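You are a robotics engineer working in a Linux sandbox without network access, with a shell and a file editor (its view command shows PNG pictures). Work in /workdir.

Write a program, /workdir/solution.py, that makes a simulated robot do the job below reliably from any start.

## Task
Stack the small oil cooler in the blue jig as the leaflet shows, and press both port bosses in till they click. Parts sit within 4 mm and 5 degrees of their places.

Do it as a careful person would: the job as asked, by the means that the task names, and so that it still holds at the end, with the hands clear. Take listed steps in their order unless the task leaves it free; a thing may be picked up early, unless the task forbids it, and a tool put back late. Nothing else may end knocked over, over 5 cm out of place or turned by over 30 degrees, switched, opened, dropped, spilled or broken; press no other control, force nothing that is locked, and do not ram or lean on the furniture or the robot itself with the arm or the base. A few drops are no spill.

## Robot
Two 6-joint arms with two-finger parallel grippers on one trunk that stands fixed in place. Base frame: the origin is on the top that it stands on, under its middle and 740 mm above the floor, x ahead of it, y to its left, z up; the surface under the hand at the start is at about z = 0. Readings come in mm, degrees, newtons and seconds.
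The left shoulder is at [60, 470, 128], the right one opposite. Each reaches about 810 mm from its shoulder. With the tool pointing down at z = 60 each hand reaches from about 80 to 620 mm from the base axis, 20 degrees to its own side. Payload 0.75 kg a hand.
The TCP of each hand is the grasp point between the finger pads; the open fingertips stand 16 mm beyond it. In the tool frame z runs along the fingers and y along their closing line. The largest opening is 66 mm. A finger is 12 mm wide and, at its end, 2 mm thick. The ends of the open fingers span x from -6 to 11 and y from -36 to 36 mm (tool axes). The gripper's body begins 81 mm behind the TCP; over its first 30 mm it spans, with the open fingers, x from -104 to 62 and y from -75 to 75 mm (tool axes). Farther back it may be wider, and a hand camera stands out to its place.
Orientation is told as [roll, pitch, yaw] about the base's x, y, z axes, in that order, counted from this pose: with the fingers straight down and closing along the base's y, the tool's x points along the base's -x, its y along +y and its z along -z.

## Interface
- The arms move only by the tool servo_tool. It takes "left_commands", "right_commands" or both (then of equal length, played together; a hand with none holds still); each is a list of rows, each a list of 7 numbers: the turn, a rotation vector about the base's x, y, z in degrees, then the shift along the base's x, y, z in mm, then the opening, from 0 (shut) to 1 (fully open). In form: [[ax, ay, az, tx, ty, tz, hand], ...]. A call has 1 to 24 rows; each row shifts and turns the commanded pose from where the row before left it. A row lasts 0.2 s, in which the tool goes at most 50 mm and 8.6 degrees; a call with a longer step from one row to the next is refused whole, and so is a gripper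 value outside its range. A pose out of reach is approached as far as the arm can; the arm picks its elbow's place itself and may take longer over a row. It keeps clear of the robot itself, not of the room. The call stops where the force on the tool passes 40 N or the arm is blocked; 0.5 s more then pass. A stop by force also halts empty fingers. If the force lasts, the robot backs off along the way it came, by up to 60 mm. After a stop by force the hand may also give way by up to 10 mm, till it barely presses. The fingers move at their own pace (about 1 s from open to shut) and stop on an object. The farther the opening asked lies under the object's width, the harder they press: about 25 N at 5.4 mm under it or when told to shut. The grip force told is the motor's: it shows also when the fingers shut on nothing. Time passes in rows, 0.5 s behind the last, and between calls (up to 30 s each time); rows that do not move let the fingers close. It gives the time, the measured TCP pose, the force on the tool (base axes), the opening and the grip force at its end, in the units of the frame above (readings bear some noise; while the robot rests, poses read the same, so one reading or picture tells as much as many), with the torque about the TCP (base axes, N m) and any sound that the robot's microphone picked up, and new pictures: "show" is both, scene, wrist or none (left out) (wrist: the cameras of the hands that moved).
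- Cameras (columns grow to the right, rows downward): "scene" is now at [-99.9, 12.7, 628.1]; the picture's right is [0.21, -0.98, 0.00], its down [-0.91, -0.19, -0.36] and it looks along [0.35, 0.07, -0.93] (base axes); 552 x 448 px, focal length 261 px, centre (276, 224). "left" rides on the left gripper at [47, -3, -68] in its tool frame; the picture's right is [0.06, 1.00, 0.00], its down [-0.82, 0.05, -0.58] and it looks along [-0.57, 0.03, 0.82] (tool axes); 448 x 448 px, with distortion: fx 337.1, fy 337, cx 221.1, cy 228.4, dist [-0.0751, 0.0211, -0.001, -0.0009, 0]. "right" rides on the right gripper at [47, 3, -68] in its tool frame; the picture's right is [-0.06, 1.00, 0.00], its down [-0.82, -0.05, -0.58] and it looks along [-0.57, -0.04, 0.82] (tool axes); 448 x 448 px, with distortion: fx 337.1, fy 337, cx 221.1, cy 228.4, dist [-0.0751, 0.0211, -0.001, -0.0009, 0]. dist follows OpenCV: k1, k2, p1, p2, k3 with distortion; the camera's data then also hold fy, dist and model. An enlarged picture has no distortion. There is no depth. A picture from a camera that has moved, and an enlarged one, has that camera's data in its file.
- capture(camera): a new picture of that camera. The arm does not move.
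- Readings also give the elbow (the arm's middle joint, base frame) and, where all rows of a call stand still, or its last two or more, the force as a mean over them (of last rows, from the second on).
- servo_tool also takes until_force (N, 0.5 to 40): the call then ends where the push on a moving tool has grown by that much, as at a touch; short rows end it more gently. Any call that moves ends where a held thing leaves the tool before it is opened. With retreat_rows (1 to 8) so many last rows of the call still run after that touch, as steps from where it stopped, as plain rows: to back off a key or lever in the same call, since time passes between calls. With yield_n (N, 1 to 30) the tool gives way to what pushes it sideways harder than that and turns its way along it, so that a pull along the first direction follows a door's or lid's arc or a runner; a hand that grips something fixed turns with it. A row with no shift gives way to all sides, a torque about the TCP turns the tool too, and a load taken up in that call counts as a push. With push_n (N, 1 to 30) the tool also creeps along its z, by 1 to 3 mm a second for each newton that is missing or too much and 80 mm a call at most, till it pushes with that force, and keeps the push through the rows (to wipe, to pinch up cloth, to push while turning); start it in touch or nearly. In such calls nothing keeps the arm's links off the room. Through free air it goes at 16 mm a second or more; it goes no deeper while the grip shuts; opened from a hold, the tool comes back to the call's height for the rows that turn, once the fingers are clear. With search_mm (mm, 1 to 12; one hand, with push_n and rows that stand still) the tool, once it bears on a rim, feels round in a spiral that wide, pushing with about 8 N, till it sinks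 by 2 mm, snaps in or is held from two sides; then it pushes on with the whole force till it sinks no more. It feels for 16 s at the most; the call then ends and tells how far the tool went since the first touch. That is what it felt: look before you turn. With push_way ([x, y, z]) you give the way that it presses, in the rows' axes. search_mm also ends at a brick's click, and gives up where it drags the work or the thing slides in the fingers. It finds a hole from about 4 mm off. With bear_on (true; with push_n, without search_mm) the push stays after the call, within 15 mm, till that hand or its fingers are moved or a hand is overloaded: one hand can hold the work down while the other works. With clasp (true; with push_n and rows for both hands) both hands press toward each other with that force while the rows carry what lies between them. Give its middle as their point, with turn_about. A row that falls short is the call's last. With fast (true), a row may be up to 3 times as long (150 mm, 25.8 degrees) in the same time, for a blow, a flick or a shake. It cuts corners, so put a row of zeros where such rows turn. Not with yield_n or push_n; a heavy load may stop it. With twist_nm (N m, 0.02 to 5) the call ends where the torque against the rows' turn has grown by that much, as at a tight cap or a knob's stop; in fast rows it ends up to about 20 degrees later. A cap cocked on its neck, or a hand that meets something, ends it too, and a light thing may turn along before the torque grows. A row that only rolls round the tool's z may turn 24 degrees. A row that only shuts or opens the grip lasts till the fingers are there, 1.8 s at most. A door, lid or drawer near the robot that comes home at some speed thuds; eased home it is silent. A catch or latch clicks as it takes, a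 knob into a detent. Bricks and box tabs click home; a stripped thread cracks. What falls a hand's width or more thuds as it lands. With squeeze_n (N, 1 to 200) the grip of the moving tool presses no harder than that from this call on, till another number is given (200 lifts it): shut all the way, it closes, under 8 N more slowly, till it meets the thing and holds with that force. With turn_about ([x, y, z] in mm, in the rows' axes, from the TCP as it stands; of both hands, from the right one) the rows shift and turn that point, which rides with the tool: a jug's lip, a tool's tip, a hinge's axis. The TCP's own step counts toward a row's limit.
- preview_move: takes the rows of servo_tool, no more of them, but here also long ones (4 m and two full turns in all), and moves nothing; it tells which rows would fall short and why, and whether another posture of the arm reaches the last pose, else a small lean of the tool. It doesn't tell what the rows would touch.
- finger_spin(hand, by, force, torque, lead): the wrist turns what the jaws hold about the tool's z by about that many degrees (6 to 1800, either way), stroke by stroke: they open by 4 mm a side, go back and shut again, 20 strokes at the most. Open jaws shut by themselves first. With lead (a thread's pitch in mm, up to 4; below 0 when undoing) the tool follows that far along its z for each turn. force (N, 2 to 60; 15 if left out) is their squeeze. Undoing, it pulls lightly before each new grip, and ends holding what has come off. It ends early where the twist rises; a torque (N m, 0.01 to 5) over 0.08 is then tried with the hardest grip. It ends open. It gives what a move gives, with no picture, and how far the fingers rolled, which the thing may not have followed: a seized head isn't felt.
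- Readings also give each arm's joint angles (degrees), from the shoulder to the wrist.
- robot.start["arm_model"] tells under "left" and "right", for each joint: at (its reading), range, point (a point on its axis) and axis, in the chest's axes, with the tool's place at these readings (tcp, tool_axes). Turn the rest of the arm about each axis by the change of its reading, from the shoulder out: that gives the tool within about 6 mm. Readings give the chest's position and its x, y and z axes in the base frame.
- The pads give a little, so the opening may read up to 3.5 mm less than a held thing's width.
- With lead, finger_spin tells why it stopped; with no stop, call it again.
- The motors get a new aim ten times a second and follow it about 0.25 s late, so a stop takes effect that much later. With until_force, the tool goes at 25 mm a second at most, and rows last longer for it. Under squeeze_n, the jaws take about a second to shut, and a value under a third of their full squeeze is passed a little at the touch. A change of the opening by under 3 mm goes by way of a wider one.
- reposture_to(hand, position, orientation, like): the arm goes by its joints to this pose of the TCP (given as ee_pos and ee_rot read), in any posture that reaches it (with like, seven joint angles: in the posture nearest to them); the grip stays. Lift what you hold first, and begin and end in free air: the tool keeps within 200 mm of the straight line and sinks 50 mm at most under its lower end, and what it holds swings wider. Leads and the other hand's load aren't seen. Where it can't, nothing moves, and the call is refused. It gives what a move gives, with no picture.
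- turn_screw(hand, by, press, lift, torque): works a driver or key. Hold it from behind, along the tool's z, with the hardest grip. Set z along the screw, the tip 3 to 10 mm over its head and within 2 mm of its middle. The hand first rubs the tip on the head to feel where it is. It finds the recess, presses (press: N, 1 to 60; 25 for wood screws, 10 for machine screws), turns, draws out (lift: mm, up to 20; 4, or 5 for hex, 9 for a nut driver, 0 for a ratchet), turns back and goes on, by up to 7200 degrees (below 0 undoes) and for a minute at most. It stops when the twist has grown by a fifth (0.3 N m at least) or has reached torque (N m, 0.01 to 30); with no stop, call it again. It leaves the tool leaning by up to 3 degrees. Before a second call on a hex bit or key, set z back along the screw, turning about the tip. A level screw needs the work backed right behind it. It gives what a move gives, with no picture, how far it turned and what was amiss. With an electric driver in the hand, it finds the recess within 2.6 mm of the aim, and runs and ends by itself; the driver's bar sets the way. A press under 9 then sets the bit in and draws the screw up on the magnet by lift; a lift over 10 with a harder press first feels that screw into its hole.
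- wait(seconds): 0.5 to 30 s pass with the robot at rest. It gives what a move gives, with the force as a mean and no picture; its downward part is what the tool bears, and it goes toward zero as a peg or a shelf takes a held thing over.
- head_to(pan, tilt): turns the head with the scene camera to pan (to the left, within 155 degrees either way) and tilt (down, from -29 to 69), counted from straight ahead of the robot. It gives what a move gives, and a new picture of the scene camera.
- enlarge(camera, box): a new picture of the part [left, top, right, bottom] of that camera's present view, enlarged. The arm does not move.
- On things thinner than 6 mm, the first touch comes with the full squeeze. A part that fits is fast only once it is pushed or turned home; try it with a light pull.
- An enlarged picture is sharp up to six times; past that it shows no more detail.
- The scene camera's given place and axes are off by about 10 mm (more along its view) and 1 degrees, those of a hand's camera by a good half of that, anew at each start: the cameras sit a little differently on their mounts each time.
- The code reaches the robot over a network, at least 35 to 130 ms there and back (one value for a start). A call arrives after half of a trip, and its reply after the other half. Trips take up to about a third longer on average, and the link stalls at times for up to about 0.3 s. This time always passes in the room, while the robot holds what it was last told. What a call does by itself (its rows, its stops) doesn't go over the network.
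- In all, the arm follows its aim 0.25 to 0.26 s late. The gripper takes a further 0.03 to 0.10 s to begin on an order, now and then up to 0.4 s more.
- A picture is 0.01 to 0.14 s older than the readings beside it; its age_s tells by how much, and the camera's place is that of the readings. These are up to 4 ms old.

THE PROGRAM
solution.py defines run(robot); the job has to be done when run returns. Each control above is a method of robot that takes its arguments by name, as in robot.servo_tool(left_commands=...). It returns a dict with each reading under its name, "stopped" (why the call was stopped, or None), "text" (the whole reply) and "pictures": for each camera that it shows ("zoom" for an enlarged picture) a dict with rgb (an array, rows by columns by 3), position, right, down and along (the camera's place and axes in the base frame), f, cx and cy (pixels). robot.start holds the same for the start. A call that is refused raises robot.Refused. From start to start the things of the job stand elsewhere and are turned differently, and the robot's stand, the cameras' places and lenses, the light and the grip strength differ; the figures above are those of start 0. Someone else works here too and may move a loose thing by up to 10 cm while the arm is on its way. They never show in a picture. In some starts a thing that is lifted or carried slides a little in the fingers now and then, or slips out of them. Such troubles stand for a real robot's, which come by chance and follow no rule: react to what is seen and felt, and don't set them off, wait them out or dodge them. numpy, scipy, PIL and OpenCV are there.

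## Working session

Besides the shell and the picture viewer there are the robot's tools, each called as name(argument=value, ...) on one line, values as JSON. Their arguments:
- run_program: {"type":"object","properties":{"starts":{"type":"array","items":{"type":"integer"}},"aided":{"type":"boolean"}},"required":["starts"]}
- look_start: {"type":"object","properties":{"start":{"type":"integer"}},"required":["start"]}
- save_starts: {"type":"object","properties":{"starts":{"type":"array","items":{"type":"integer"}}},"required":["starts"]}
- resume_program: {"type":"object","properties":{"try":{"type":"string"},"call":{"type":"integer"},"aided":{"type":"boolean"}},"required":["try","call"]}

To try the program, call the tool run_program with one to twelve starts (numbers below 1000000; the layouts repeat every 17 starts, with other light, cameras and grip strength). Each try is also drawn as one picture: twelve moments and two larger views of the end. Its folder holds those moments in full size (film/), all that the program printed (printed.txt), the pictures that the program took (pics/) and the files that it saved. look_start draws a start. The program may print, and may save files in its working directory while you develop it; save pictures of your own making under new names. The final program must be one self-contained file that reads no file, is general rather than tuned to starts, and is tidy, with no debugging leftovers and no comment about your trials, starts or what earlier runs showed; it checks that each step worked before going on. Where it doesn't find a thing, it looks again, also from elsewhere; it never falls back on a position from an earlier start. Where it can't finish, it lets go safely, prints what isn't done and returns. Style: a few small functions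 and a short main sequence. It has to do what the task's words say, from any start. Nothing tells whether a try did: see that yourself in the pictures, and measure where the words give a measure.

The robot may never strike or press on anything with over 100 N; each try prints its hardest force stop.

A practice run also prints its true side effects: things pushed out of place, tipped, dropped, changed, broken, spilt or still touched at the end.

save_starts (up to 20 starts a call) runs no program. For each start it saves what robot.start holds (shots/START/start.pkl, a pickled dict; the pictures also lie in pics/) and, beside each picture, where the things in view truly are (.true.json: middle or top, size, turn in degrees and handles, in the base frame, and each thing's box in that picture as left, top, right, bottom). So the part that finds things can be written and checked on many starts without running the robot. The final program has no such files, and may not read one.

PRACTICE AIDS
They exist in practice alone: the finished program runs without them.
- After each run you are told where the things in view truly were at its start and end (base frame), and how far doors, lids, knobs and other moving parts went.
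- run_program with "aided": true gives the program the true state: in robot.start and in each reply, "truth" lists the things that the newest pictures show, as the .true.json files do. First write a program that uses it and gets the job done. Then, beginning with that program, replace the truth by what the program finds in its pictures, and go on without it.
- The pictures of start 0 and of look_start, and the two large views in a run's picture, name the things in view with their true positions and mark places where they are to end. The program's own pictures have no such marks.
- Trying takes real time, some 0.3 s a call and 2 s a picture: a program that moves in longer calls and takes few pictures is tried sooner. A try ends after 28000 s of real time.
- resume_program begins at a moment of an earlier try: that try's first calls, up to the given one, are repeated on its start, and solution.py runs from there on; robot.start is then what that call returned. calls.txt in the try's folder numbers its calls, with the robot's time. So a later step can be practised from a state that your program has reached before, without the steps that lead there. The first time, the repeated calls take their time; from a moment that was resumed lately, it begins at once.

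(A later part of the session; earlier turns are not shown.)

run_program(starts=[130,131,132,133,134,135,136,137,138,139,140,141])

```text
start 130: the program ran to its end; ended at 1003 s after 699 calls; force stops 0; side effects: none; picture: runs/049_start130/film.png
truly, at the start (base frame, mm): lower tank middle [58.0, 283.0, 15.0], turned -164.0 degrees; flat tube middle [209.0, 366.0, 64.0], turned -89.0 degrees; flat tube middle [209.0, 336.0, 64.0], turned -89.0 degrees; flat tube middle [209.0, 306.0, 64.0], turned -89.0 degrees; flat tube middle [210.0, 276.0, 64.0], turned -89.0 degrees; flat tube middle [210.0, 246.0, 64.0], turned -89.0 degrees; flat tube middle [210.0, 216.0, 64.0], turned -89.0 degrees; side plate middle [208.0, 394.0, 64.0], turned -89.0 degrees; side plate middle [211.0, 184.0, 64.0], turned -89.0 degrees; fin strip middle [232.0, -198.0, 46.0], turned -101.0 degrees; fin strip middle [226.0, -228.0, 46.0], turned -101.0 degrees; fin strip middle [220.0, -257.0, 46.0], turned -101.0 degrees; fin strip middle [214.0, -286.0, 46.0], turned -101.0 degrees; fin strip middle [208.0, -316.0, 46.0], turned -101.0 degrees; fin strip middle [202.0, -345.0, 46.0], turned -101.0 degrees; fin strip middle [197.0, -375.0, 46.0], turned -101.0 degrees
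truly, at the end (base frame, mm): lower tank middle [120.0, -1.0, 25.0], turned -90.0 degrees; flat tube middle [120.0, 47.0, 76.0], turned -90.0 degrees; flat tube middle [119.0, 28.0, 76.0], turned -90.0 degrees; flat tube middle [120.0, 9.0, 76.0], turned -90.0 degrees; flat tube middle [120.0, -10.0, 76.0], turned -90.0 degrees; flat tube middle [120.0, -29.0, 76.0], turned -90.0 degrees; flat tube middle [120.0, -48.0, 76.0], turned -90.0 degrees; side plate middle [120.0, -65.0, 76.0], turned -90.0 degrees; fin strip middle [119.0, 56.0, 80.0], turned -90.0 degrees; fin strip middle [120.0, 37.0, 80.0], turned -90.0 degrees; fin strip middle [120.0, 19.0, 80.0], turned -90.0 degrees; fin strip middle [120.0, -1.0, 80.0], turned -90.0 degrees; fin strip middle [119.0, -20.0, 80.0], turned -90.0 degrees; fin strip middle [119.0, -38.0, 80.0], turned -90.0 degrees; fin strip middle [119.0, -57.0, 80.0], turned 90.0 degrees; header plate middle [120.0, 0.0, 127.0], turned 90.0 degrees
The cooler is stacked, and both bosses have clicked in.

start 131: the program ran to its end; ended at 834 s after 474 calls; force stops 0; side effects: none; picture: runs/049_start131/film.png
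truly, at the start (base frame, mm): lower tank middle [272.0, -16.0, 15.0], turned 89.0 degrees; flat tube middle [243.0, 397.0, 64.0], turned -99.0 degrees; flat tube middle [239.0, 367.0, 64.0], turned -99.0 degrees; flat tube middle [234.0, 338.0, 64.0], turned -99.0 degrees; flat tube middle [230.0, 308.0, 64.0], turned -99.0 degrees; flat tube middle [225.0, 279.0, 64.0], turned -99.0 degrees; flat tube middle [220.0, 249.0, 64.0], turned -99.0 degrees; side plate middle [248.0, 425.0, 64.0], turned -99.0 degrees; side plate middle [216.0, 217.0, 64.0], turned -99.0 degrees; fin strip middle [270.0, -162.0, 46.0], turned -105.0 degrees; fin strip middle [262.0, -191.0, 46.0], turned -105.0 degrees; fin strip middle [254.0, -220.0, 46.0], turned -105.0 degrees; fin strip middle [247.0, -249.0, 46.0], turned -105.0 degrees; fin strip middle [239.0, -278.0, 46.0], turned -105.0 degrees; fin strip middle [231.0, -307.0, 46.0], turned -105.0 degrees; fin strip middle [223.0, -336.0, 46.0], turned -105.0 degrees
truly, at the end (base frame, mm): lower tank middle [179.0, -33.0, 37.0], turned 82.0 degrees; flat tube middle [243.0, 397.0, 64.0], turned -99.0 degrees; flat tube middle [239.0, 367.0, 64.0], turned -99.0 degrees; flat tube middle [234.0, 338.0, 64.0], turned -99.0 degrees; flat tube middle [230.0, 308.0, 64.0], turned -99.0 degrees; flat tube middle [225.0, 279.0, 64.0], turned -99.0 degrees; flat tube middle [220.0, 249.0, 64.0], turned -99.0 degrees; side plate middle [248.0, 425.0, 64.0], turned -99.0 degrees; side plate middle [216.0, 217.0, 64.0], turned -99.0 degrees; fin strip middle [270.0, -162.0, 46.0], turned -105.0 degrees; fin strip middle [262.0, -191.0, 46.0], turned -105.0 degrees; fin strip middle [254.0, -220.0, 46.0], turned -105.0 degrees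; fin strip middle [247.0, -249.0, 46.0], turned -105.0 degrees; fin strip middle [239.0, -278.0, 46.0], turned -105.0 degrees; fin strip middle [231.0, -307.0, 46.0], turned -105.0 degrees; fin strip middle [223.0, -336.0, 46.0], turned -105.0 degrees
Not finished: the lower tank is nowhere to be seen. Not in place: lower tank, header plate, upper tank, boss 1, boss 2, tube 1, tube 2, tube 3, tube 4, tube 5, tube 6, side plate 1, side plate 2, fin strip 1, fin strip 2, fin strip 3, fin strip 4, fin strip 5, fin strip 6, fin strip 7.

start 132: the program ran to its end; ended at 1169 s after 885 calls; force stops 0; side effects: none; picture: runs/049_start132/film.png
truly, at the start (base frame, mm): lower tank middle [47.0, 171.0, 15.0], turned -78.0 degrees; flat tube middle [174.0, 221.0, 64.0], turned -60.0 degrees; flat tube middle [189.0, 195.0, 64.0], turned -60.0 degrees; flat tube middle [204.0, 169.0, 64.0], turned -60.0 degrees; flat tube middle [219.0, 143.0, 64.0], turned -60.0 degrees; flat tube middle [234.0, 117.0, 64.0], turned -60.0 degrees; flat tube middle [249.0, 91.0, 64.0], turned -60.0 degrees; side plate middle [160.0, 245.0, 64.0], turned -60.0 degrees; side plate middle [265.0, 63.0, 64.0], turned -60.0 degrees; fin strip middle [225.0, -254.0, 46.0], turned -85.0 degrees; fin strip middle [227.0, -284.0, 46.0], turned -85.0 degrees; fin strip middle [230.0, -313.0, 46.0], turned -85.0 degrees; fin strip middle [232.0, -343.0, 46.0], turned -85.0 degrees; fin strip middle [235.0, -373.0, 46.0], turned -85.0 degrees; fin strip middle [237.0, -403.0, 46.0], turned -85.0 degrees; fin strip middle [240.0, -433.0, 46.0], turned -85.0 degrees
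truly, at the end (base frame, mm): lower tank middle [120.0, -49.0, 25.0], turned -90.0 degrees; flat tube middle [120.0, -78.0, 76.0], turned -90.0 degrees; flat tube middle [120.0, -2.0, 76.0], turned -90.0 degrees; flat tube middle [120.0, -21.0, 76.0], turned -90.0 degrees; flat tube middle [119.0, -40.0, 76.0], turned -90.0 degrees; flat tube middle [120.0, -59.0, 76.0], turned -90.0 degrees; flat tube middle [120.0, -97.0, 76.0], turned -90.0 degrees; side plate middle [119.0, 15.0, 76.0], turned -90.0 degrees; side plate middle [120.0, -114.0, 76.0], turned -90.0 degrees; fin strip middle [119.0, 8.0, 80.0], turned -90.0 degrees; fin strip middle [120.0, -11.0, 80.0], turned -90.0 degrees; fin strip middle [120.0, -31.0, 80.0], turned -90.0 degrees; fin strip middle [120.0, -50.0, 80.0], turned -90.0 degrees; fin strip middle [120.0, -69.0, 80.0], turned -90.0 degrees; fin strip middle [120.0, -87.0, 80.0], turned -90.0 degrees; fin strip middle [120.0, -106.0, 80.0], turned -90.0 degrees
The cooler is stacked, and both bosses have clicked in.

start 133: the program ran to its end; ended at 1090 s after 740 calls; force stops 0; side effects: none; picture: runs/049_start133/film.png
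truly, at the start (base frame, mm): lower tank middle [119.0, 310.0, 15.0], turned 74.0 degrees; flat tube middle [306.0, 195.0, 64.0], turned -91.0 degrees; flat tube middle [305.0, 165.0, 64.0], turned -91.0 degrees; flat tube middle [304.0, 135.0, 64.0], turned -91.0 degrees; flat tube middle [304.0, 105.0, 64.0], turned -91.0 degrees; flat tube middle [303.0, 75.0, 64.0], turned -91.0 degrees; flat tube middle [302.0, 45.0, 64.0], turned -91.0 degrees; side plate middle [307.0, 223.0, 64.0], turned -91.0 degrees; side plate middle [301.0, 13.0, 64.0], turned -91.0 degrees; fin strip middle [245.0, -290.0, 46.0], turned -90.0 degrees; fin strip middle [245.0, -320.0, 46.0], turned -90.0 degrees; fin strip middle [245.0, -350.0, 46.0], turned -90.0 degrees; fin strip middle [245.0, -380.0, 46.0], turned -90.0 degrees; fin strip middle [245.0, -410.0, 46.0], turned -90.0 degrees; fin strip middle [245.0, -440.0, 46.0], turned -90.0 degrees; fin strip middle [245.0, -470.0, 46.0], turned -90.0 degrees
truly, at the end (base frame, mm): lower tank middle [169.0, -99.0, 25.0], turned -90.0 degrees; flat tube middle [169.0, -128.0, 76.0], turned -90.0 degrees; flat tube middle [169.0, -109.0, 76.0], turned -90.0 degrees; flat tube middle [169.0, -90.0, 76.0], turned -90.0 degrees; flat tube middle [169.0, -71.0, 76.0], turned -90.0 degrees; flat tube middle [169.0, -52.0, 76.0], turned -90.0 degrees; flat tube middle [170.0, -147.0, 76.0], turned -90.0 degrees; side plate middle [169.0, -35.0, 76.0], turned -90.0 degrees; side plate middle [169.0, -164.0, 76.0], turned -90.0 degrees; fin strip middle [169.0, -43.0, 80.0], turned -90.0 degrees; fin strip middle [169.0, -62.0, 80.0], turned -90.0 degrees; fin strip middle [168.0, -80.0, 80.0], turned -90.0 degrees; fin strip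 middle [169.0, -99.0, 80.0], turned -90.0 degrees; fin strip middle [169.0, -118.0, 80.0], turned -90.0 degrees; fin strip middle [170.0, -137.0, 80.0], turned -90.0 degrees; fin strip middle [169.0, -156.0, 80.0], turned 90.0 degrees
The cooler is stacked, and both bosses have clicked in.

start 134: the program ran to its end; ended at 1028 s after 747 calls; force stops 0; side effects: none; picture: runs/049_start134/film.png
truly, at the start (base frame, mm): lower tank middle [93.0, 170.0, 15.0], turned -146.0 degrees; flat tube middle [301.0, 382.0, 64.0], turned -86.0 degrees; flat tube middle [303.0, 352.0, 64.0], turned -86.0 degrees; flat tube middle [305.0, 322.0, 64.0], turned -86.0 degrees; flat tube middle [307.0, 292.0, 64.0], turned -86.0 degrees; flat tube middle [309.0, 262.0, 64.0], turned -86.0 degrees; flat tube middle [311.0, 232.0, 64.0], turned -86.0 degrees; side plate middle [299.0, 409.0, 64.0], turned -86.0 degrees; side plate middle [313.0, 200.0, 64.0], turned -86.0 degrees; fin strip middle [267.0, -176.0, 46.0], turned -77.0 degrees; fin strip middle [274.0, -206.0, 46.0], turned -77.0 degrees; fin strip middle [280.0, -235.0, 46.0], turned -77.0 degrees; fin strip middle [287.0, -264.0, 46.0], turned -77.0 degrees; fin strip middle [293.0, -293.0, 46.0], turned -77.0 degrees; fin strip middle [300.0, -323.0, 46.0], turned -77.0 degrees; fin strip middle [306.0, -352.0, 46.0], turned -77.0 degrees
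truly, at the end (base frame, mm): lower tank middle [170.0, 0.0, 25.0], turned -90.0 degrees; flat tube middle [170.0, 48.0, 76.0], turned -90.0 degrees; flat tube middle [170.0, 28.0, 76.0], turned -90.0 degrees; flat tube middle [170.0, 9.0, 76.0], turned -90.0 degrees; flat tube middle [170.0, -10.0, 76.0], turned -90.0 degrees; flat tube middle [170.0, -29.0, 76.0], turned -90.0 degrees; flat tube middle [170.0, -48.0, 76.0], turned -90.0 degrees; side plate middle [171.0, -65.0, 76.0], turned -90.0 degrees; fin strip middle [170.0, 57.0, 80.0], turned 90.0 degrees; fin strip middle [170.0, 39.0, 80.0], turned -90.0 degrees; fin strip middle [169.0, 19.0, 80.0], turned -90.0 degrees; fin strip middle [169.0, 0.0, 80.0], turned -90.0 degrees; fin strip middle [170.0, -19.0, 80.0], turned -90.0 degrees; fin strip middle [169.0, -38.0, 80.0], turned -90.0 degrees; fin strip middle [172.0, -57.0, 80.0], turned -90.0 degrees; header plate middle [170.0, 0.0, 127.0], turned 90.0 degrees
The cooler is stacked, and both bosses have clicked in.

start 135: the program ran to its end; ended at 839 s after 602 calls; force stops 0; side effects: none; picture: runs/049_start135/film.png
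truly, at the start (base frame, mm): lower tank middle [77.0, 314.0, 15.0], turned -45.0 degrees; flat tube middle [237.0, 316.0, 64.0], turned -95.0 degrees; flat tube middle [234.0, 286.0, 64.0], turned -95.0 degrees; flat tube middle [231.0, 256.0, 64.0], turned -95.0 degrees; flat tube middle [229.0, 226.0, 64.0], turned -95.0 degrees; flat tube middle [226.0, 196.0, 64.0], turned -95.0 degrees; flat tube middle [223.0, 166.0, 64.0], turned -95.0 degrees; side plate middle [239.0, 344.0, 64.0], turned -95.0 degrees; side plate middle [220.0, 134.0, 64.0], turned -95.0 degrees; fin strip middle [304.0, -136.0, 46.0], turned -106.0 degrees; fin strip middle [295.0, -165.0, 46.0], turned -106.0 degrees; fin strip middle [287.0, -194.0, 46.0], turned -106.0 degrees; fin strip middle [278.0, -223.0, 46.0], turned -106.0 degrees; fin strip middle [270.0, -251.0, 46.0], turned -106.0 degrees; fin strip middle [261.0, -280.0, 46.0], turned -106.0 degrees; fin strip middle [253.0, -309.0, 46.0], turned -106.0 degrees
truly, at the end (base frame, mm): lower tank middle [170.0, -49.0, 25.0], turned 90.0 degrees; flat tube middle [171.0, -98.0, 76.0], turned -90.0 degrees; flat tube middle [171.0, -79.0, 76.0], turned -90.0 degrees; flat tube middle [171.0, -2.0, 76.0], turned -90.0 degrees; flat tube middle [171.0, -21.0, 76.0], turned -90.0 degrees; flat tube middle [171.0, -40.0, 76.0], turned -90.0 degrees; flat tube middle [170.0, -59.0, 76.0], turned -90.0 degrees; side plate middle [170.0, 15.0, 76.0], turned -90.0 degrees; side plate middle [171.0, -115.0, 76.0], turned -90.0 degrees; fin strip middle [171.0, 7.0, 80.0], turned -90.0 degrees; fin strip middle [171.0, -11.0, 80.0], turned -90.0 degrees; fin strip middle [170.0, -30.0, 80.0], turned -90.0 degrees; fin strip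 middle [170.0, -49.0, 80.0], turned -90.0 degrees; fin strip middle [170.0, -69.0, 80.0], turned -90.0 degrees; fin strip middle [171.0, -89.0, 80.0], turned -90.0 degrees; fin strip middle [179.0, -160.0, 25.0], turned 90.0 degrees
Not finished: the fin strip 1 has fallen. Not in place: header plate, upper tank, boss 1, boss 2, fin strip 1.

start 136: the program ran to its end; ended at 1035 s after 871 calls; force stops 0; side effects: none; picture: runs/049_start136/film.png
truly, at the start (base frame, mm): lower tank middle [97.0, 307.0, 15.0], turned 78.0 degrees; flat tube middle [250.0, 270.0, 64.0], turned -75.0 degrees; flat tube middle [258.0, 241.0, 64.0], turned -75.0 degrees; flat tube middle [266.0, 212.0, 64.0], turned -75.0 degrees; flat tube middle [274.0, 183.0, 64.0], turned -75.0 degrees; flat tube middle [281.0, 154.0, 64.0], turned -75.0 degrees; flat tube middle [289.0, 125.0, 64.0], turned -75.0 degrees; side plate middle [243.0, 297.0, 64.0], turned -75.0 degrees; side plate middle [297.0, 94.0, 64.0], turned -75.0 degrees; fin strip middle [293.0, -88.0, 46.0], turned -90.0 degrees; fin strip middle [293.0, -118.0, 46.0], turned -90.0 degrees; fin strip middle [293.0, -148.0, 46.0], turned -90.0 degrees; fin strip middle [293.0, -178.0, 46.0], turned -90.0 degrees; fin strip middle [293.0, -208.0, 46.0], turned -90.0 degrees; fin strip middle [293.0, -238.0, 46.0], turned -90.0 degrees; fin strip middle [293.0, -268.0, 46.0], turned -90.0 degrees
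truly, at the end (base frame, mm): lower tank middle [170.0, 0.0, 25.0], turned 90.0 degrees; flat tube middle [169.0, 29.0, 76.0], turned -90.0 degrees; flat tube middle [169.0, 10.0, 76.0], turned -90.0 degrees; flat tube middle [170.0, -9.0, 76.0], turned -90.0 degrees; flat tube middle [170.0, -28.0, 76.0], turned -90.0 degrees; flat tube middle [169.0, -47.0, 76.0], turned -90.0 degrees; side plate middle [169.0, -64.0, 76.0], turned -90.0 degrees; fin strip middle [169.0, 39.0, 80.0], turned -90.0 degrees; fin strip middle [169.0, 20.0, 80.0], turned -90.0 degrees; fin strip middle [170.0, 0.0, 80.0], turned -90.0 degrees; fin strip middle [169.0, -18.0, 80.0], turned -90.0 degrees; fin strip middle [169.0, -37.0, 80.0], turned -90.0 degrees; fin strip middle [169.0, -56.0, 80.0], turned -90.0 degrees; fin strip middle [169.0, 58.0, 80.0], turned 90.0 degrees; header plate middle [170.0, 1.0, 127.0], turned 90.0 degrees; upper tank middle [169.0, 0.0, 144.0], turned -90.0 degrees
The cooler is stacked, and both bosses have clicked in.

start 137: the program ran to its end; ended at 1863 s after 1325 calls; force stops 6, the hardest at 58 N; side effects: none; picture: runs/049_start137/film.png
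truly, at the start (base frame, mm): lower tank middle [185.0, 330.0, 15.0], turned 83.0 degrees; flat tube middle [315.0, 312.0, 64.0], turned -97.0 degrees; flat tube middle [311.0, 282.0, 64.0], turned -97.0 degrees; flat tube middle [308.0, 252.0, 64.0], turned -97.0 degrees; flat tube middle [304.0, 223.0, 64.0], turned -97.0 degrees; flat tube middle [301.0, 193.0, 64.0], turned -97.0 degrees; flat tube middle [298.0, 163.0, 64.0], turned -97.0 degrees; side plate middle [318.0, 340.0, 64.0], turned -97.0 degrees; side plate middle [294.0, 131.0, 64.0], turned -97.0 degrees; fin strip middle [312.0, -209.0, 46.0], turned -92.0 degrees; fin strip middle [311.0, -239.0, 46.0], turned -92.0 degrees; fin strip middle [310.0, -269.0, 46.0], turned -92.0 degrees; fin strip middle [308.0, -299.0, 46.0], turned -92.0 degrees; fin strip middle [307.0, -329.0, 46.0], turned -92.0 degrees; fin strip middle [306.0, -359.0, 46.0], turned -92.0 degrees; fin strip middle [305.0, -389.0, 46.0], turned -92.0 degrees
truly, at the end (base frame, mm): lower tank middle [171.0, -1.0, 25.0], turned 90.0 degrees; flat tube middle [171.0, 46.0, 76.0], turned -90.0 degrees; flat tube middle [171.0, 27.0, 76.0], turned -90.0 degrees; flat tube middle [171.0, 8.0, 76.0], turned -90.0 degrees; flat tube middle [171.0, -11.0, 76.0], turned -90.0 degrees; flat tube middle [171.0, -30.0, 76.0], turned -90.0 degrees; flat tube middle [171.0, -49.0, 76.0], turned -90.0 degrees; side plate middle [171.0, 63.0, 76.0], turned -90.0 degrees; side plate middle [171.0, -66.0, 76.0], turned -90.0 degrees; fin strip middle [171.0, 37.0, 80.0], turned -90.0 degrees; fin strip middle [171.0, 18.0, 80.0], turned -90.0 degrees; fin strip middle [171.0, -1.0, 80.0], turned -90.0 degrees; fin strip middle [172.0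, -20.0, 80.0], turned -90.0 degrees; fin strip middle [171.0, -39.0, 80.0], turned -90.0 degrees; fin strip middle [172.0, -58.0, 80.0], turned -90.0 degrees; fin strip middle [172.0, 56.0, 80.0], turned -90.0 degrees
Not finished: the left arm did not get there: stopped in row 4 (left hand): the force on the tool passed its limit at 56 N (the readings are from after the stop); the commanded pose is now the measured one. Not in place: boss 1.

start 138: the program ran to its end; ended at 1118 s after 791 calls; force stops 0; side effects: none; picture: runs/049_start138/film.png
truly, at the start (base frame, mm): lower tank middle [13.0, 155.0, 15.0], turned 177.0 degrees; flat tube middle [160.0, 310.0, 64.0], turned -90.0 degrees; flat tube middle [160.0, 280.0, 64.0], turned -90.0 degrees; flat tube middle [160.0, 250.0, 64.0], turned -90.0 degrees; flat tube middle [160.0, 220.0, 64.0], turned -90.0 degrees; flat tube middle [161.0, 190.0, 64.0], turned -90.0 degrees; flat tube middle [161.0, 160.0, 64.0], turned -90.0 degrees; side plate middle [160.0, 338.0, 64.0], turned -90.0 degrees; side plate middle [161.0, 128.0, 64.0], turned -90.0 degrees; fin strip middle [215.0, -284.0, 46.0], turned -93.0 degrees; fin strip middle [214.0, -314.0, 46.0], turned -93.0 degrees; fin strip middle [212.0, -344.0, 46.0], turned -93.0 degrees; fin strip middle [210.0, -374.0, 46.0], turned -93.0 degrees; fin strip middle [209.0, -404.0, 46.0], turned -93.0 degrees; fin strip middle [207.0, -434.0, 46.0], turned -93.0 degrees; fin strip middle [206.0, -464.0, 46.0], turned -93.0 degrees
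truly, at the end (base frame, mm): lower tank middle [120.0, -50.0, 25.0], turned -90.0 degrees; flat tube middle [120.0, -3.0, 76.0], turned -90.0 degrees; flat tube middle [120.0, -22.0, 76.0], turned -90.0 degrees; flat tube middle [120.0, -41.0, 76.0], turned -90.0 degrees; flat tube middle [120.0, -60.0, 76.0], turned -90.0 degrees; flat tube middle [120.0, -79.0, 76.0], turned -91.0 degrees; flat tube middle [119.0, -97.0, 76.0], turned -91.0 degrees; side plate middle [120.0, 15.0, 76.0], turned -90.0 degrees; side plate middle [119.0, -115.0, 76.0], turned -90.0 degrees; fin strip middle [120.0, 7.0, 80.0], turned -90.0 degrees; fin strip middle [120.0, -12.0, 80.0], turned -90.0 degrees; fin strip middle [120.0, -31.0, 80.0], turned -90.0 degrees; fin strip middle [120.0, -50.0, 80.0], turned -90.0 degrees; fin strip middle [120.0, -69.0, 80.0], turned 90.0 degrees; fin strip middle [119.0, -88.0, 80.0], turned 89.0 degrees; fin strip middle [120.0, -107.0, 80.0], turned 90.0 degrees
The cooler is stacked, and both bosses have clicked in.

start 139: the program ran to its end; ended at 1015 s after 767 calls; force stops 0; side effects: none; picture: runs/049_start139/film.png
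truly, at the start (base frame, mm): lower tank middle [56.0, 172.0, 15.0], turned -119.0 degrees; flat tube middle [260.0, 310.0, 64.0], turned -81.0 degrees; flat tube middle [265.0, 280.0, 64.0], turned -81.0 degrees; flat tube middle [270.0, 250.0, 64.0], turned -81.0 degrees; flat tube middle [275.0, 221.0, 64.0], turned -81.0 degrees; flat tube middle [279.0, 191.0, 64.0], turned -81.0 degrees; flat tube middle [284.0, 161.0, 64.0], turned -81.0 degrees; side plate middle [256.0, 337.0, 64.0], turned -81.0 degrees; side plate middle [289.0, 130.0, 64.0], turned -81.0 degrees; fin strip middle [248.0, -191.0, 46.0], turned -88.0 degrees; fin strip middle [249.0, -221.0, 46.0], turned -88.0 degrees; fin strip middle [250.0, -251.0, 46.0], turned -88.0 degrees; fin strip middle [251.0, -281.0, 46.0], turned -88.0 degrees; fin strip middle [253.0, -311.0, 46.0], turned -88.0 degrees; fin strip middle [254.0, -341.0, 46.0], turned -88.0 degrees; fin strip middle [255.0, -371.0, 46.0], turned -88.0 degrees
truly, at the end (base frame, mm): lower tank middle [170.0, -1.0, 25.0], turned -90.0 degrees; flat tube middle [170.0, 47.0, 76.0], turned -90.0 degrees; flat tube middle [170.0, 28.0, 76.0], turned -90.0 degrees; flat tube middle [170.0, 9.0, 76.0], turned -90.0 degrees; flat tube middle [170.0, -10.0, 76.0], turned -90.0 degrees; flat tube middle [170.0, -29.0, 76.0], turned -90.0 degrees; flat tube middle [170.0, -48.0, 76.0], turned -90.0 degrees; side plate middle [170.0, -65.0, 76.0], turned -90.0 degrees; fin strip middle [171.0, 57.0, 80.0], turned 90.0 degrees; fin strip middle [169.0, 38.0, 80.0], turned -90.0 degrees; fin strip middle [170.0, 18.0, 80.0], turned -90.0 degrees; fin strip middle [169.0, -1.0, 80.0], turned -90.0 degrees; fin strip middle [170.0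, -20.0, 80.0], turned -90.0 degrees; fin strip middle [170.0, -39.0, 80.0], turned -90.0 degrees; fin strip middle [169.0, -57.0, 80.0], turned -90.0 degrees; header plate middle [170.0, 0.0, 127.0], turned 90.0 degrees
The cooler is stacked, and both bosses have clicked in.

start 140: the program ran to its end; ended at 1059 s after 756 calls; force stops 0; side effects: none; picture: runs/049_start140/film.png
truly, at the start (base frame, mm): lower tank middle [47.0, 275.0, 15.0], turned -92.0 degrees; flat tube middle [214.0, 340.0, 64.0], turned -93.0 degrees; flat tube middle [212.0, 310.0, 64.0], turned -93.0 degrees; flat tube middle [211.0, 280.0, 64.0], turned -93.0 degrees; flat tube middle [209.0, 250.0, 64.0], turned -93.0 degrees; flat tube middle [208.0, 220.0, 64.0], turned -93.0 degrees; flat tube middle [206.0, 190.0, 64.0], turned -93.0 degrees; side plate middle [215.0, 368.0, 64.0], turned -93.0 degrees; side plate middle [205.0, 158.0, 64.0], turned -93.0 degrees; fin strip middle [179.0, -243.0, 46.0], turned -78.0 degrees; fin strip middle [185.0, -272.0, 46.0], turned -78.0 degrees; fin strip middle [191.0, -301.0, 46.0], turned -78.0 degrees; fin strip middle [198.0, -331.0, 46.0], turned -78.0 degrees; fin strip middle [204.0, -360.0, 46.0], turned -78.0 degrees; fin strip middle [210.0, -389.0, 46.0], turned -78.0 degrees; fin strip middle [217.0, -419.0, 46.0], turned -78.0 degrees
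truly, at the end (base frame, mm): lower tank middle [120.0, -49.0, 25.0], turned -90.0 degrees; flat tube middle [119.0, -78.0, 76.0], turned -90.0 degrees; flat tube middle [119.0, -59.0, 76.0], turned -90.0 degrees; flat tube middle [120.0, -2.0, 76.0], turned -90.0 degrees; flat tube middle [119.0, -21.0, 76.0], turned -90.0 degrees; flat tube middle [119.0, -40.0, 76.0], turned -90.0 degrees; flat tube middle [119.0, -97.0, 76.0], turned -90.0 degrees; side plate middle [119.0, 15.0, 76.0], turned 90.0 degrees; side plate middle [119.0, -114.0, 76.0], turned -90.0 degrees; fin strip middle [119.0, 8.0, 80.0], turned -90.0 degrees; fin strip middle [119.0, -11.0, 80.0], turned -90.0 degrees; fin strip middle [120.0, -30.0, 80.0], turned -90.0 degrees; fin strip middle [119.0, -49.0, 80.0], turned -90.0 degrees; fin strip middle [119.0, -68.0, 80.0], turned 90.0 degrees; fin strip middle [118.0, -106.0, 80.0], turned -90.0 degrees; fin strip middle [119.0, -87.0, 80.0], turned 90.0 degrees
The cooler is stacked, and both bosses have clicked in.

start 141: the program ran to its end; ended at 1062 s after 759 calls; force stops 0; side effects: none; picture: runs/049_start141/film.png
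truly, at the start (base frame, mm): lower tank middle [19.0, 176.0, 15.0], turned -94.0 degrees; flat tube middle [245.0, 346.0, 64.0], turned -90.0 degrees; flat tube middle [245.0, 316.0, 64.0], turned -90.0 degrees; flat tube middle [245.0, 286.0, 64.0], turned -90.0 degrees; flat tube middle [245.0, 256.0, 64.0], turned -90.0 degrees; flat tube middle [245.0, 226.0, 64.0], turned -90.0 degrees; flat tube middle [245.0, 196.0, 64.0], turned -90.0 degrees; side plate middle [246.0, 374.0, 64.0], turned -90.0 degrees; side plate middle [245.0, 164.0, 64.0], turned -90.0 degrees; fin strip middle [244.0, -212.0, 46.0], turned -70.0 degrees; fin strip middle [254.0, -240.0, 46.0], turned -70.0 degrees; fin strip middle [264.0, -268.0, 46.0], turned -70.0 degrees; fin strip middle [275.0, -296.0, 46.0], turned -70.0 degrees; fin strip middle [285.0, -324.0, 46.0], turned -70.0 degrees; fin strip middle [296.0, -352.0, 46.0], turned -70.0 degrees; fin strip middle [306.0, -380.0, 46.0], turned -70.0 degrees
truly, at the end (base frame, mm): lower tank middle [170.0, 0.0, 25.0], turned -90.0 degrees; flat tube middle [170.0, 47.0, 76.0], turned -90.0 degrees; flat tube middle [170.0, 28.0, 76.0], turned -90.0 degrees; flat tube middle [170.0, 9.0, 76.0], turned -90.0 degrees; flat tube middle [170.0, -10.0, 76.0], turned -90.0 degrees; flat tube middle [170.0, -29.0, 76.0], turned -90.0 degrees; flat tube middle [170.0, -48.0, 76.0], turned -90.0 degrees; side plate middle [170.0, -65.0, 76.0], turned -90.0 degrees; fin strip middle [170.0, 38.0, 80.0], turned -90.0 degrees; fin strip middle [169.0, 18.0, 80.0], turned -90.0 degrees; fin strip middle [170.0, 0.0, 80.0], turned -90.0 degrees; fin strip middle [169.0, -19.0, 80.0], turned -90.0 degrees; fin strip middle [169.0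, -38.0, 80.0], turned -90.0 degrees; fin strip middle [169.0, -57.0, 80.0], turned -90.0 degrees; fin strip middle [170.0, 57.0, 80.0], turned -90.0 degrees; header plate middle [170.0, 0.0, 127.0], turned -90.0 degrees
The cooler is stacked, and both bosses have clicked in.
```

```bash
cd /workdir; grep -H '!! trouble' runs/049_*/log.txt | cut -c6-150; echo; grep -v scan runs/049_start131/log.txt | cut -c1-170 | sed -n '8,45p'
```

```text
049_start131/log.txt:51 !! trouble the left arm did not get there: stopped in row 13 (left hand): the held thing left the tool; the commanded pos
049_start131/log.txt:134 !! trouble the lower tank is nowhere to be seen
049_start131/log.txt:217 !! trouble the lower tank is nowhere to be seen
049_start131/log.txt:300 !! trouble the lower tank is nowhere to be seen
049_start131/log.txt:383 !! trouble the lower tank is nowhere to be seen
049_start131/log.txt:466 !! trouble the lower tank is nowhere to be seen
049_start132/log.txt:794 !! trouble the left hand does not see the boss 2 where it was
049_start135/log.txt:569 !! trouble the fin strip 1 is not in its place
049_start135/log.txt:575 !! trouble the fin strip 1 has fallen
049_start135/log.txt:581 !! trouble the fin strip 1 has fallen
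049_start135/log.txt:587 !! trouble the fin strip 1 has fallen
049_start135/log.txt:593 !! trouble the fin strip 1 has fallen
049_start135/log.txt:599 !! trouble the fin strip 1 has fallen
049_start137/log.txt:714 !! trouble the upper tank does not go in
049_start137/log.txt:860 !! trouble the upper tank does not go in
049_start137/log.txt:1116 !! trouble the boss 1 does not go in
049_start137/log.txt:1212 !! trouble the fingers missed the boss 1
049_start137/log.txt:1233 !! trouble the left arm did not get there: stopped in row 4 (left hand): the force on the tool passed its limit at 55 N
049_start137/log.txt:1254 !! trouble the left arm did not get there: stopped in row 4 (left hand): the force on the tool passed its limit at 58 N
049_start137/log.txt:1275 !! trouble the left arm did not get there: stopped in row 4 (left hand): the force on the tool passed its limit at 58 N
049_start137/log.txt:1296 !! trouble the left arm did not get there: stopped in row 4 (left hand): the force on the tool passed its limit at 46 N
049_start137/log.txt:1317 !! trouble the left arm did not get there: stopped in row 4 (left hand): the force on the tool passed its limit at 56 N
049_start140/log.txt:701 !! trouble the left hand does not see the boss 1 where it was

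15   fit003 visit 0.86 [13.5 -7.   3.1 -1.2 -2.2  1.1] 
23   fit004 visit 0.82 [ 3.2 35.  -1.6  7.4 -2.7 -1.4] 
33 checkpoint 0
35 == lower tank left 0.0 [ 0.  0. 17.] 0 0 42.0
39   fit005 visit 0.92 [-1.8  0.6 -1.   0.6  0.1  0.2] 
43   fit006 fit_group 0.84 [ 0.9  0.5  0.6  0.   0.1 -0.3] [0.3 0.2 0.5 0.8 0.5 0.3]
47 gripped t 78.6 gap 53.5 F [0.3, -0.2, 0.7] fix [ 2.7 -0.9 -2.1] [-1.2  1.9 -1.1] 
48 lifted t 81.2 gap 53.5 F [0.8, -2.2, -3.9] fix [ 2.7 -0.9 -2.1] [-1.2  1.9 -1.1] 
49   fit007 see_held 0.64 [0.5 0.5 0.1 0.2 0.1 0. ] [0.3 0.2 0.4 0.8 0.4 0.3]
51 !! stopped in row 13 (left hand): the held thing left the tool; the commanded pose is now the measured one
51 !! trouble the left arm did not get there: stopped in row 13 (left hand): the held thing left the tool; the commanded pose is now the measured one
60 stances [86. 75. 45. 52.]
61 stances [87. 64. 50. 58.]
134 !! trouble the lower tank is nowhere to be seen
143 stances [86. 75. 46. 53.]
144 stances [88. 64. 53. 58.]
217 !! trouble the lower tank is nowhere to be seen
226 stances [86. 75. 46. 52.]
227 stances [88. 64. 50. 57.]
300 !! trouble the lower tank is nowhere to be seen
309 stances [86. 75. 46. 53.]
310 stances [87. 64. 50. 58.]
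383 !! trouble the lower tank is nowhere to be seen
392 stances [86. 75. 46. 53.]
393 stances [88. 64. 50. 57.]
466 !! trouble the lower tank is nowhere to be seen
474 cpu 178
```

```bash
cd /workdir && grep -v scan runs/049_start135/log.txt | cut -c1-170 | awk '/checkpoint 15/{p=1} p' | head -50
```

```text
527 checkpoint 15
529 == fin strip 1 right 0.0 [ 0.  0. 73.] 0 180 152.0
533   fit184 fit_group 0.74 [ 0.1 -0.3  0.5 -0.  -0.   0.1] [0.4 0.4 0.9 0.5 0.3 0.3]
538 gripped t 763.8 gap 34.8 F [-1.4, -1.6, -1.2] fix [ 0.9 -2.7 -1.2] [ 0.4  0.5 -1.7] 
539 lifted t 766.8 gap 34.8 F [0.4, -0.3, -1.4] fix [ 0.9 -2.7 -1.2] [ 0.4  0.5 -1.7] 
540   fit185 see_held 0.77 [ 0.2  0.2 -0.3 -0.  -0.1  0.1] [0.6 0.3 1.1 0.6 1.1 0.8]
542 over t 771.0 gap 34.8 F [-1.0, -4.2, -3.5] err [-0.2 -0.7  1.1 -0.  -0.2  0.1] fix [ 2.  -2.7 -1.3] [ 0.1  0.5 -1.9] 
543   fit186 see_held 0.83 [-0.3  0.1  0.2 -0.1 -0.3  0. ] [0.4 0.2 0.7 0.4 0.7 0.5]
546   fit187 see_held 0.79 [-0.   0.   0.2 -0.1 -0.1 -0. ] [0.4 0.2 0.7 0.4 0.7 0.5]
546   fit188 fit_group 0.68 [-0.5 -0.4  1.  -0.   0.2  0.1] [0.4 0.5 0.7 0.3 0.3 0.3]
546 first t 772.5 gap 34.8 F [-1.4, -3.1, -2.2] err [ 1.2  0.1 -1.3  0.1 -0.2  0. ] fix [ 1.7 -3.2 -2.2] [ 0.2  0.3 -1.8] 
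550   fit189 see_held 0.83 [-0.1  0.   0.  -0.  -0.1 -0. ] [0.4 0.2 0.6 0.3 0.7 0.5]
550   fit190 fit_group 0.69 [ 0.7  0.2 -0.2 -0.   0.1 -0.1] [0.3 0.4 0.5 0.2 0.2 0.2]
550 hover t 776.9 gap 34.8 F [1.1, 2.2, 1.3] err [-1.3 -0.3 -0.6  0.  -0.   0.1] fix [ 1.9 -4.4 -2. ] [ 0.3  0.2 -2. ] 
557   fit191 see_held 0.82 [ 0.  -0.   0.1 -0.  -0.  -0. ] [0.4 0.2 0.6 0.3 0.7 0.5]
557   fit192 fit_group 0.68 [-0.3  0.2 -0.1 -0.  -0.  -0.1] [0.4 0.4 0.5 0.2 0.2 0.2]
557 hover t 783.9 gap 34.8 F [1.0, 0.4, -0.7] err [ 0.7 -0.4 -0.2 -0.2 -0.2 -0. ] fix [ 2.1 -4.  -1.9] [ 0.3  0.2 -2. ] 
558 lowered 80 t 786.5 gap 34.8 F [-0.2, 0.4, 13.1] err [ 1.6 -0.5 87.8 -0.3 -0.9 -0.1] fix [ 2.1 -4.  -1.9] [ 0.3  0.2 -2. ] 
559 lowered 20 t 789.5 gap 34.8 F [-1.6, -9.4, 6.6] err [-5.9  0.2 25.6 -0.1  0.3 -0.2] fix [ 2.1 -4.  -1.9] [ 0.3  0.2 -2. ] 
561 eased t 792.3 gap 35.2 F [-2.0, -12.2, 16.1] err [-4.3 -1.4 23.  -0.3 -0.   0. ] fix [ 2.1 -4.  -1.9] [ 0.3  0.2 -2. ] 
566   fit193 shows 0.56 [ 5.9 -0.6 -0.  -0.   0.7 -0.2] [1.  1.8 0.5 0.5 0.8 0.9]
569   fit194 shows 0.56 [ 5.9 -0.6 -0.  -0.   0.7 -0.2] [1.  1.8 0.5 0.5 0.8 0.9]
569 !! trouble the fin strip 1 is not in its place
573 stances [83. 51. 52. 51.]
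574 stances [89. 74. 45. 50.]
574 recovered [array([ 143.6, -281.9,   83.5]), array([  34.2, -242.7,   94.3]), array([353.8, 295.5,   0.1]), array([ 14.9, 180. ,  -0. ])]
575   fit195 shows 0.1 [-2.1  1.4 -0.  -0.1 -0.4  0.1] [1.3 1.5 0.5 0.5 0.9 1. ]
575 !! trouble the fin strip 1 has fallen
579 stances [83. 51. 52. 51.]
580 stances [89. 74. 45. 50.]
580 recovered [array([ 143.6, -281.9,   83.5]), array([  34.2, -242.7,   94.3]), array([353.8, 295.5,   0.1]), array([ 14.9, 180. ,  -0. ])]
581   fit196 shows 0.1 [-2.2  1.2 -0.  -0.1 -0.4  0.1] [1.3 1.7 0.5 0.5 0.9 1. ]
581 !! trouble the fin strip 1 has fallen
585 stances [83. 51. 52. 51.]
586 stances [89. 74. 46. 50.]
586 recovered [array([ 143.6, -281.9,   83.5]), array([  34.2, -242.7,   94.3]), array([353.8, 295.5,   0.1]), array([ 14.9, 180. ,  -0. ])]
587   fit197 shows 0.1 [-2.2  1.   0.  -0.  -0.4  0.1] [1.3 1.7 0.5 0.5 0.9 1. ]
587 !! trouble the fin strip 1 has fallen
591 stances [83. 50. 51. 51.]
592 stances [89. 74. 45. 50.]
592 recovered [array([ 143.6, -281.9,   83.5]), array([  34.2, -242.7,   94.3]), array([353.8, 295.5,   0. ]), array([ 14.9, 180. ,  -0. ])]
593   fit198 shows 0.1 [-2.2  1.3 -0.  -0.1 -0.4  0.1] [1.3 1.7 0.5 0.5 0.9 1. ]
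593 !! trouble the fin strip 1 has fallen
597 stances [83. 51. 51. 51.]
598 stances [89. 74. 46. 49.]
598 recovered [array([ 143.6, -281.9,   83.5]), array([  34.2, -242.7,   94.3]), array([353.8, 295.5,   0. ]), array([ 14.9, 180. ,  -0. ])]
599   fit199 shows 0.1 [-2.2  1.5 -0.  -0.1 -0.4  0.1] [1.3 1.7 0.5 0.5 0.9 1. ]
599 !! trouble the fin strip 1 has fallen
602 cpu 104
```

```bash
cd /workdir && grep -v scan runs/049_start137/log.txt | cut -c1-190 | awk '/checkpoint 18/{p=1} p' | head -75
```

```text
953 checkpoint 18
955 == boss 1 left 0.0 [ 0.  0. 17.] 0 20 177.99198727620418
962   fit450 visit 0.9 [-7.6 -2.5 12.9 -0.4  0.1 -0. ] 
966   fit451 fit_group 0.81 [ 5.4  0.8 -6.8  0.1 -0.2  0.1] [0.8 0.2 1.6 0.9 0.9 2. ]
970 gripped t 1342.0 gap 24.9 F [-0.9, 0.0, -0.3] fix [10.7  4.8 -4.8] [ 0.2  2.4 -1.7] 
971 lifted t 1344.7 gap 24.9 F [0.1, 0.8, -3.2] fix [10.7  4.8 -4.8] [ 0.2  2.4 -1.7] 
972   fit452 see_held 0.79 [ 2.2  0.1 -2.7  0.   0.8  0. ] [0.7 0.2 1.  0.9 1.6 1. ]
974 over t 1349.7 gap 24.9 F [-0.3, 3.9, -3.3] err [ 0.9  1.2 -2.3  0.3 -0.2  0.2] fix [8.2 4.2 1.4] [-0.1  2.1 -1.6] 
975   fit453 see_held 0.79 [ 0.3  0.1 -0.5  0.   0.1  0. ] [0.5 0.2 0.7 0.5 0.9 0.5]
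978   fit454 see_held 0.81 [ 0.2  0.  -0.3  0.   0.1  0. ] [0.5 0.2 0.7 0.5 0.9 0.5]
978   fit455 fit_group 0.9 [-0.4  0.2 -1.1  0.1 -0.  -0.3] [0.5 0.4 1.3 1.2 1.1 0.5]
978 first t 1351.7 gap 24.9 F [-0.2, 0.6, 0.4] err [22.  -1.5  2.8 -0.   0.   0.6] fix [8.4 3.8 2.6] [ 0.   2.1 -1.3] 
983   fit456 see_held 0.6 [-1.4 -0.3 -0.9 -0.  -0.2 -0. ] [0.5 0.3 0.8 0.5 0.9 0.5]
983   fit457 fit_group 0.78 [ 0.   0.1  0.4  0.  -0.   0.1] [1.1 0.6 0.9 0.4 0.4 0.3]
983 hover t 1357.1 gap 24.9 F [-0.6, 0.4, 4.4] err [-1.  -0.7 -0.1 -0.3 -0.3 -0.2] fix [8.5 3.6 2.2] [ 0.   2.1 -1.4] 
986   fit458 see_held 0.6 [-0.1 -0.1 -0.1  0.  -0.2 -0. ] [0.5 0.3 0.8 0.5 0.9 0.5]
986   fit459 fit_group 0.8 [-0.  -0.1  0.6  0.  -0.   0. ] [1.1 0.6 0.9 0.4 0.4 0.3]
986 hover t 1358.5 gap 24.9 F [0.6, -3.2, 5.0] err [-0.6 -0.4 -0.7 -0.2 -0.6 -0. ] fix [8.7 3.6 1.6] [ 0.1  2.2 -1.4] 
987 lowered 2.5 t 1360.3 gap 24.9 F [-0.4, -1.6, 12.3] err [-0.4 -0.9  6.8 -0.1 -0.5 -0.1] fix [8.7 3.6 1.6] [ 0.1  2.2 -1.4] 
988 lowered 2.5 t 1361.8 gap 24.9 F [-1.3, 0.2, 9.7] err [ 0.3 -0.9  6.2 -0.1 -0.4 -0.1] fix [8.7 3.6 1.6] [ 0.1  2.2 -1.4] 
989 lowered 2.5 t 1363.2 gap 24.9 F [0.5, -4.1, 14.0] err [ 0.8 -0.6  6.  -0.1 -0.5  0. ] fix [8.7 3.6 1.6] [ 0.1  2.2 -1.4] 
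992   fit460 see_held 0.54 [-0.1 -0.1  0.4 -0.  -2.8 -0. ] [0.6 0.3 1.1 0.5 2.  0.5]
992   fit461 see_held 0.54 [-0.3 -0.   0.7  0.  -5.1 -1.6] [0.7 0.4 1.3 1.  2.5 7.4]
992   fit462 see_held 0.54 [-0.7 -0.1  1.3 -0.  -2.7 -0.2] [0.8 0.3 1.6 1.  1.9 3. ]
992   fit463 fit_group 0.88 [ 4.5  0.1 -1.1  0.1 -0.  -0.6] [0.5 0.4 1.3 1.2 1.1 0.5]
992 first t 1365.2 gap 24.9 F [-0.6, 0.9, 0.0] err [17.7  0.  -4.2  0.  -2.   0.6] fix [7.5 7.8 2.5] [ 0.2  2.2 -0.9] 
997   fit464 see_held 0.56 [-0.  -0.1  0.3 -0.  -0.4 -0. ] [0.5 0.3 0.8 0.5 0.9 0.5]
997   fit465 fit_group 0.87 [ 0.2  0.3  0.2  0.  -0.   0. ] [0.6 0.4 0.8 0.4 0.4 0.3]
997 hover t 1370.6 gap 24.9 F [1.3, -5.5, 3.6] err [ 0.5 -0.3  0.5 -0.1 -0.5  0.1] fix [7.2 7.8 2.4] [ 0.2  2.2 -0.9] 
998 lowered 2.5 t 1372.4 gap 25.0 F [-0.2, -2.0, 10.2] err [-1.5 -1.4  6.5 -0.1 -0.1 -0.3] fix [7.2 7.8 2.4] [ 0.2  2.2 -0.9] 
999 lowered 2.5 t 1373.8 gap 25.0 F [0.5, -1.1, 9.8] err [-0.8 -1.4  6.1 -0.  -0.1  0. ] fix [7.2 7.8 2.4] [ 0.2  2.2 -0.9] 
1000 lowered 2.5 t 1375.6 gap 25.0 F [-1.2, 1.5, 0.3] err [-1.8 -0.7  6.4 -0.  -0.3 -0.2] fix [7.2 7.8 2.4] [ 0.2  2.2 -0.9] 
1003   fit466 see_held 0.66 [ 0.1  0.2  0.8  0.  -5.8  0. ] [0.4 0.2 1.1 0.5 2.2 0.5]
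1003   fit467 see_held 0.69 [ 0.1  0.2  1.3  0.1 -9.1 -1.9] [0.5 0.3 1.3 1.  3.1 6.2]
1003   fit468 see_held 0.67 [-0.2  0.2  1.9  0.2 -5.8 -0. ] [0.6 0.3 1.6 1.  2.2 2.9]
1003   fit469 fit_group 0.89 [ 0.2 -0.1 -0.6  0.1  0.  -0.2] [0.4 0.4 1.3 1.2 1.1 0.5]
1003 first t 1377.7 gap 25.0 F [-1.3, 7.1, -2.9] err [21.8  0.7  1.2  0.1 -5.4  0.1] fix [7.6 8.3 2.9] [ 0.3  2.2 -0.8] 
1006   fit470 see_held 0.58 [-0.3  0.1  0.1  0.  -0.3  0. ] [0.4 0.2 0.8 0.5 1.  0.5]
1006   fit471 fit_group 0.91 [ 0.1  0.2  0.1  0.  -0.  -0. ] [1.1 0.6 0.9 0.4 0.4 0.3]
1006 hover t 1380.5 gap 25.0 F [0.2, 0.4, -0.5] err [-0.3  0.2  0.3  0.2 -0.5  0.3] fix [7.5 8.3 2.8] [ 0.3  2.2 -0.8] 
1007 lowered 2.5 t 1382.3 gap 25.0 F [-1.5, 1.2, 6.7] err [ 0.5 -0.3  8.8 -0.1 -0.6 -0.1] fix [7.5 8.3 2.8] [ 0.3  2.2 -0.8] 
1008 lowered 2.5 t 1383.9 gap 25.4 F [0.0, 1.0, 9.7] err [-0.3 -0.4  6.6 -0.2 -0.4 -0. ] fix [7.5 8.3 2.8] [ 0.3  2.2 -0.8] 
1009 lowered 2.5 t 1385.3 gap 25.4 F [1.0, -5.8, 10.8] err [-0.1 -0.3  6.5 -0.2 -0.3 -0.1] fix [7.5 8.3 2.8] [ 0.3  2.2 -0.8] 
1012   fit472 see_held 0.72 [ 0.4  0.   0.   0.  -2.8 -0. ] [0.4 0.2 1.1 0.5 2.3 0.5]
1012   fit473 see_held 0.76 [ 1.2  0.  -0.7 -0.1 -8.1 -0.8] [0.4 0.3 1.3 1.  2.9 4.8]
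1012   fit474 see_held 0.72 [ 0.5  0.  -0.   0.1 -2.8 -0.1] [0.5 0.3 1.5 1.  2.3 2.8]
1012   fit475 fit_group 0.88 [-0.2 -0.8  1.6 -0.1 -0.   0.1] [0.4 0.4 1.3 1.2 1.1 0.5]
1012 first t 1387.3 gap 25.4 F [-0.7, 1.9, -0.3] err [24.2  0.6 -2.9 -0.  -2.5 -0.3] fix [7.9 8.1 1.2] [ 0.2  2.2 -0.8] 
1016   fit476 see_held 0.7 [-0.1  0.   0.   0.  -0.3 -0. ] [0.4 0.2 0.8 0.5 1.  0.5]
1016   fit477 fit_group 0.85 [ 0.2 -0.1  0.2 -0.  -0.   0.1] [1.  0.5 0.9 0.4 0.4 0.3]
1016 hover t 1391.6 gap 25.4 F [0.9, -6.6, 1.6] err [-0.6  0.6  0.7  0.2 -0.3  0. ] fix [7.9 8.2 0.9] [ 0.2  2.2 -0.9] 
1017 lowered 2.5 t 1393.4 gap 25.4 F [0.1, -2.0, 9.7] err [ 0.4 -0.1  5.5 -0.1 -0.5 -0. ] fix [7.9 8.2 0.9] [ 0.2  2.2 -0.9] 
1018 lowered 2.5 t 1394.8 gap 25.1 F [2.0, -5.5, 10.7] err [-0.7 -0.3  4.  -0.1 -0.1 -0. ] fix [7.9 8.2 0.9] [ 0.2  2.2 -0.9] 
1019 lowered 0 t 1396.2 gap 25.1 F [-0.3, 0.8, 8.7] err [-1.4 -0.5  2.6 -0.1  0.1 -0.1] fix [7.9 8.2 0.9] [ 0.2  2.2 -0.9] 
1020 lowered -5 t 1398.2 gap 25.2 F [-0.2, -1.8, 13.1] err [-2.5 -0.3  0.9 -0.1 -0.3  0. ] fix [7.9 8.2 0.9] [ 0.2  2.2 -0.9] 
1021 lowered -9 t 1400.1 gap 25.2 F [-0.6, 1.3, 14.0] err [-2.5 -0.2  0.3 -0.2 -0.6 -0.1] fix [7.9 8.2 0.9] [ 0.2  2.2 -0.9] 
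1022 lowered -13 t 1401.9 gap 25.2 F [-2.0, 0.6, 15.8] err [-2.7 -0.2 -2.4 -0.1 -0.9 -0.1] fix [7.9 8.2 0.9] [ 0.2  2.2 -0.9] 
1025   fit478 see_held 0.59 [-1.1  0.   0.2 -0.   0.2 -0. ] [0.5 0.2 1.1 0.5 2.2 0.5]
1025   fit479 see_held 0.59 [-1.1  0.2 -0.3  0.   1.  -1.6] [0.6 0.4 1.3 1.  2.8 6.9]
1025   fit480 see_held 0.58 [-1.2  0.   0.5 -0.   0.1 -0.5] [0.7 0.3 1.5 1.  2.3 2.8]
1025   fit481 fit_group 0.84 [ 1.   0.3  0.3 -0.   0.  -0.1] [0.5 0.4 1.4 1.2 1.1 0.5]
1025 first t 1403.9 gap 25.2 F [-1.3, 6.1, -1.9] err [18.8 -0.7 -0.3 -0.1  0.3  0.1] fix [7.1 9.1 0.7] [ 0.2  2.2 -0.8] 
1029   fit482 see_held 0.57 [-0.1 -0.   0.1 -0.  -0.  -0. ] [0.4 0.2 0.8 0.5 1.  0.5]
1029   fit483 fit_group 0.84 [ 0.   0.   0.1 -0.  -0.   0. ] [1.1 0.6 0.9 0.4 0.4 0.3]
1029 hover t 1407.7 gap 25.2 F [-1.3, 2.1, -2.6] err [-0.6  0.3  0.5  0.1  0.5  0.1] fix [7.1 9.  0.7] [ 0.2  2.2 -0.9] 
1030 lowered 2.5 t 1410.1 gap 25.2 F [2.1, -7.9, 2.0] err [-0.1 -0.1  1.2 -0.1 -0.1 -0.3] fix [7.1 9.  0.7] [ 0.2  2.2 -0.9] 
1031 lowered 0 t 1411.5 gap 25.2 F [-0.5, 0.8, 2.8] err [-0.1 -0.2  0.6 -0.   0.1 -0.2] fix [7.1 9.  0.7] [ 0.2  2.2 -0.9] 
1032 lowered -5 t 1413.1 gap 25.2 F [2.0, -5.9, 6.9] err [-0.2  0.1  0.3 -0.  -0.7  0. ] fix [7.1 9.  0.7] [ 0.2  2.2 -0.9] 
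1033 lowered -9 t 1414.7 gap 25.1 F [-3.6, 6.0, 0.7] err [-2.4 -0.5 -4.5 -0.1 -0.3 -0.1] fix [7.1 9.  0.7] [ 0.2  2.2 -0.9] 
1034 lowered -13 t 1416.3 gap 25.1 F [-2.6, 3.7, 9.2] err [-2.3 -0.5 -7.  -0.1 -0.5 -0.2] fix [7.1 9.  0.7] [ 0.2  2.2 -0.9] 
1037   fit484 see_held 0.28 [ 0.1 -0.1  0.2 -0.   0.3 -0. ] [0.6 0.3 1.2 0.5 2.9 0.5]
1037   fit485 see_held 0.3 [-2.6  0.2 -1.3 -0.   0.9 -0.9] [0.8 0.4 1.6 1.  3.7 6.9]
1037   fit486 see_held 0.33 [-2.5  0.  -4.3 -0.   0.5 -0.1] [1.  0.4 2.1 1.  2.6 2.9]
1037   fit487 fit_group 0.85 [ 0.8 -0.2 -0.6 -0.   0.  -0.2] [0.5 0.4 1.4 1.2 1.1 0.5]
1037 first t 1418.4 gap 25.1 F [0.8, -2.3, 2.2] err [21.7  0.5  1.7  0.2 -0.1  0.3] fix [ 7.  10.   1.2] [ 0.2  2.2 -0.7] 
```

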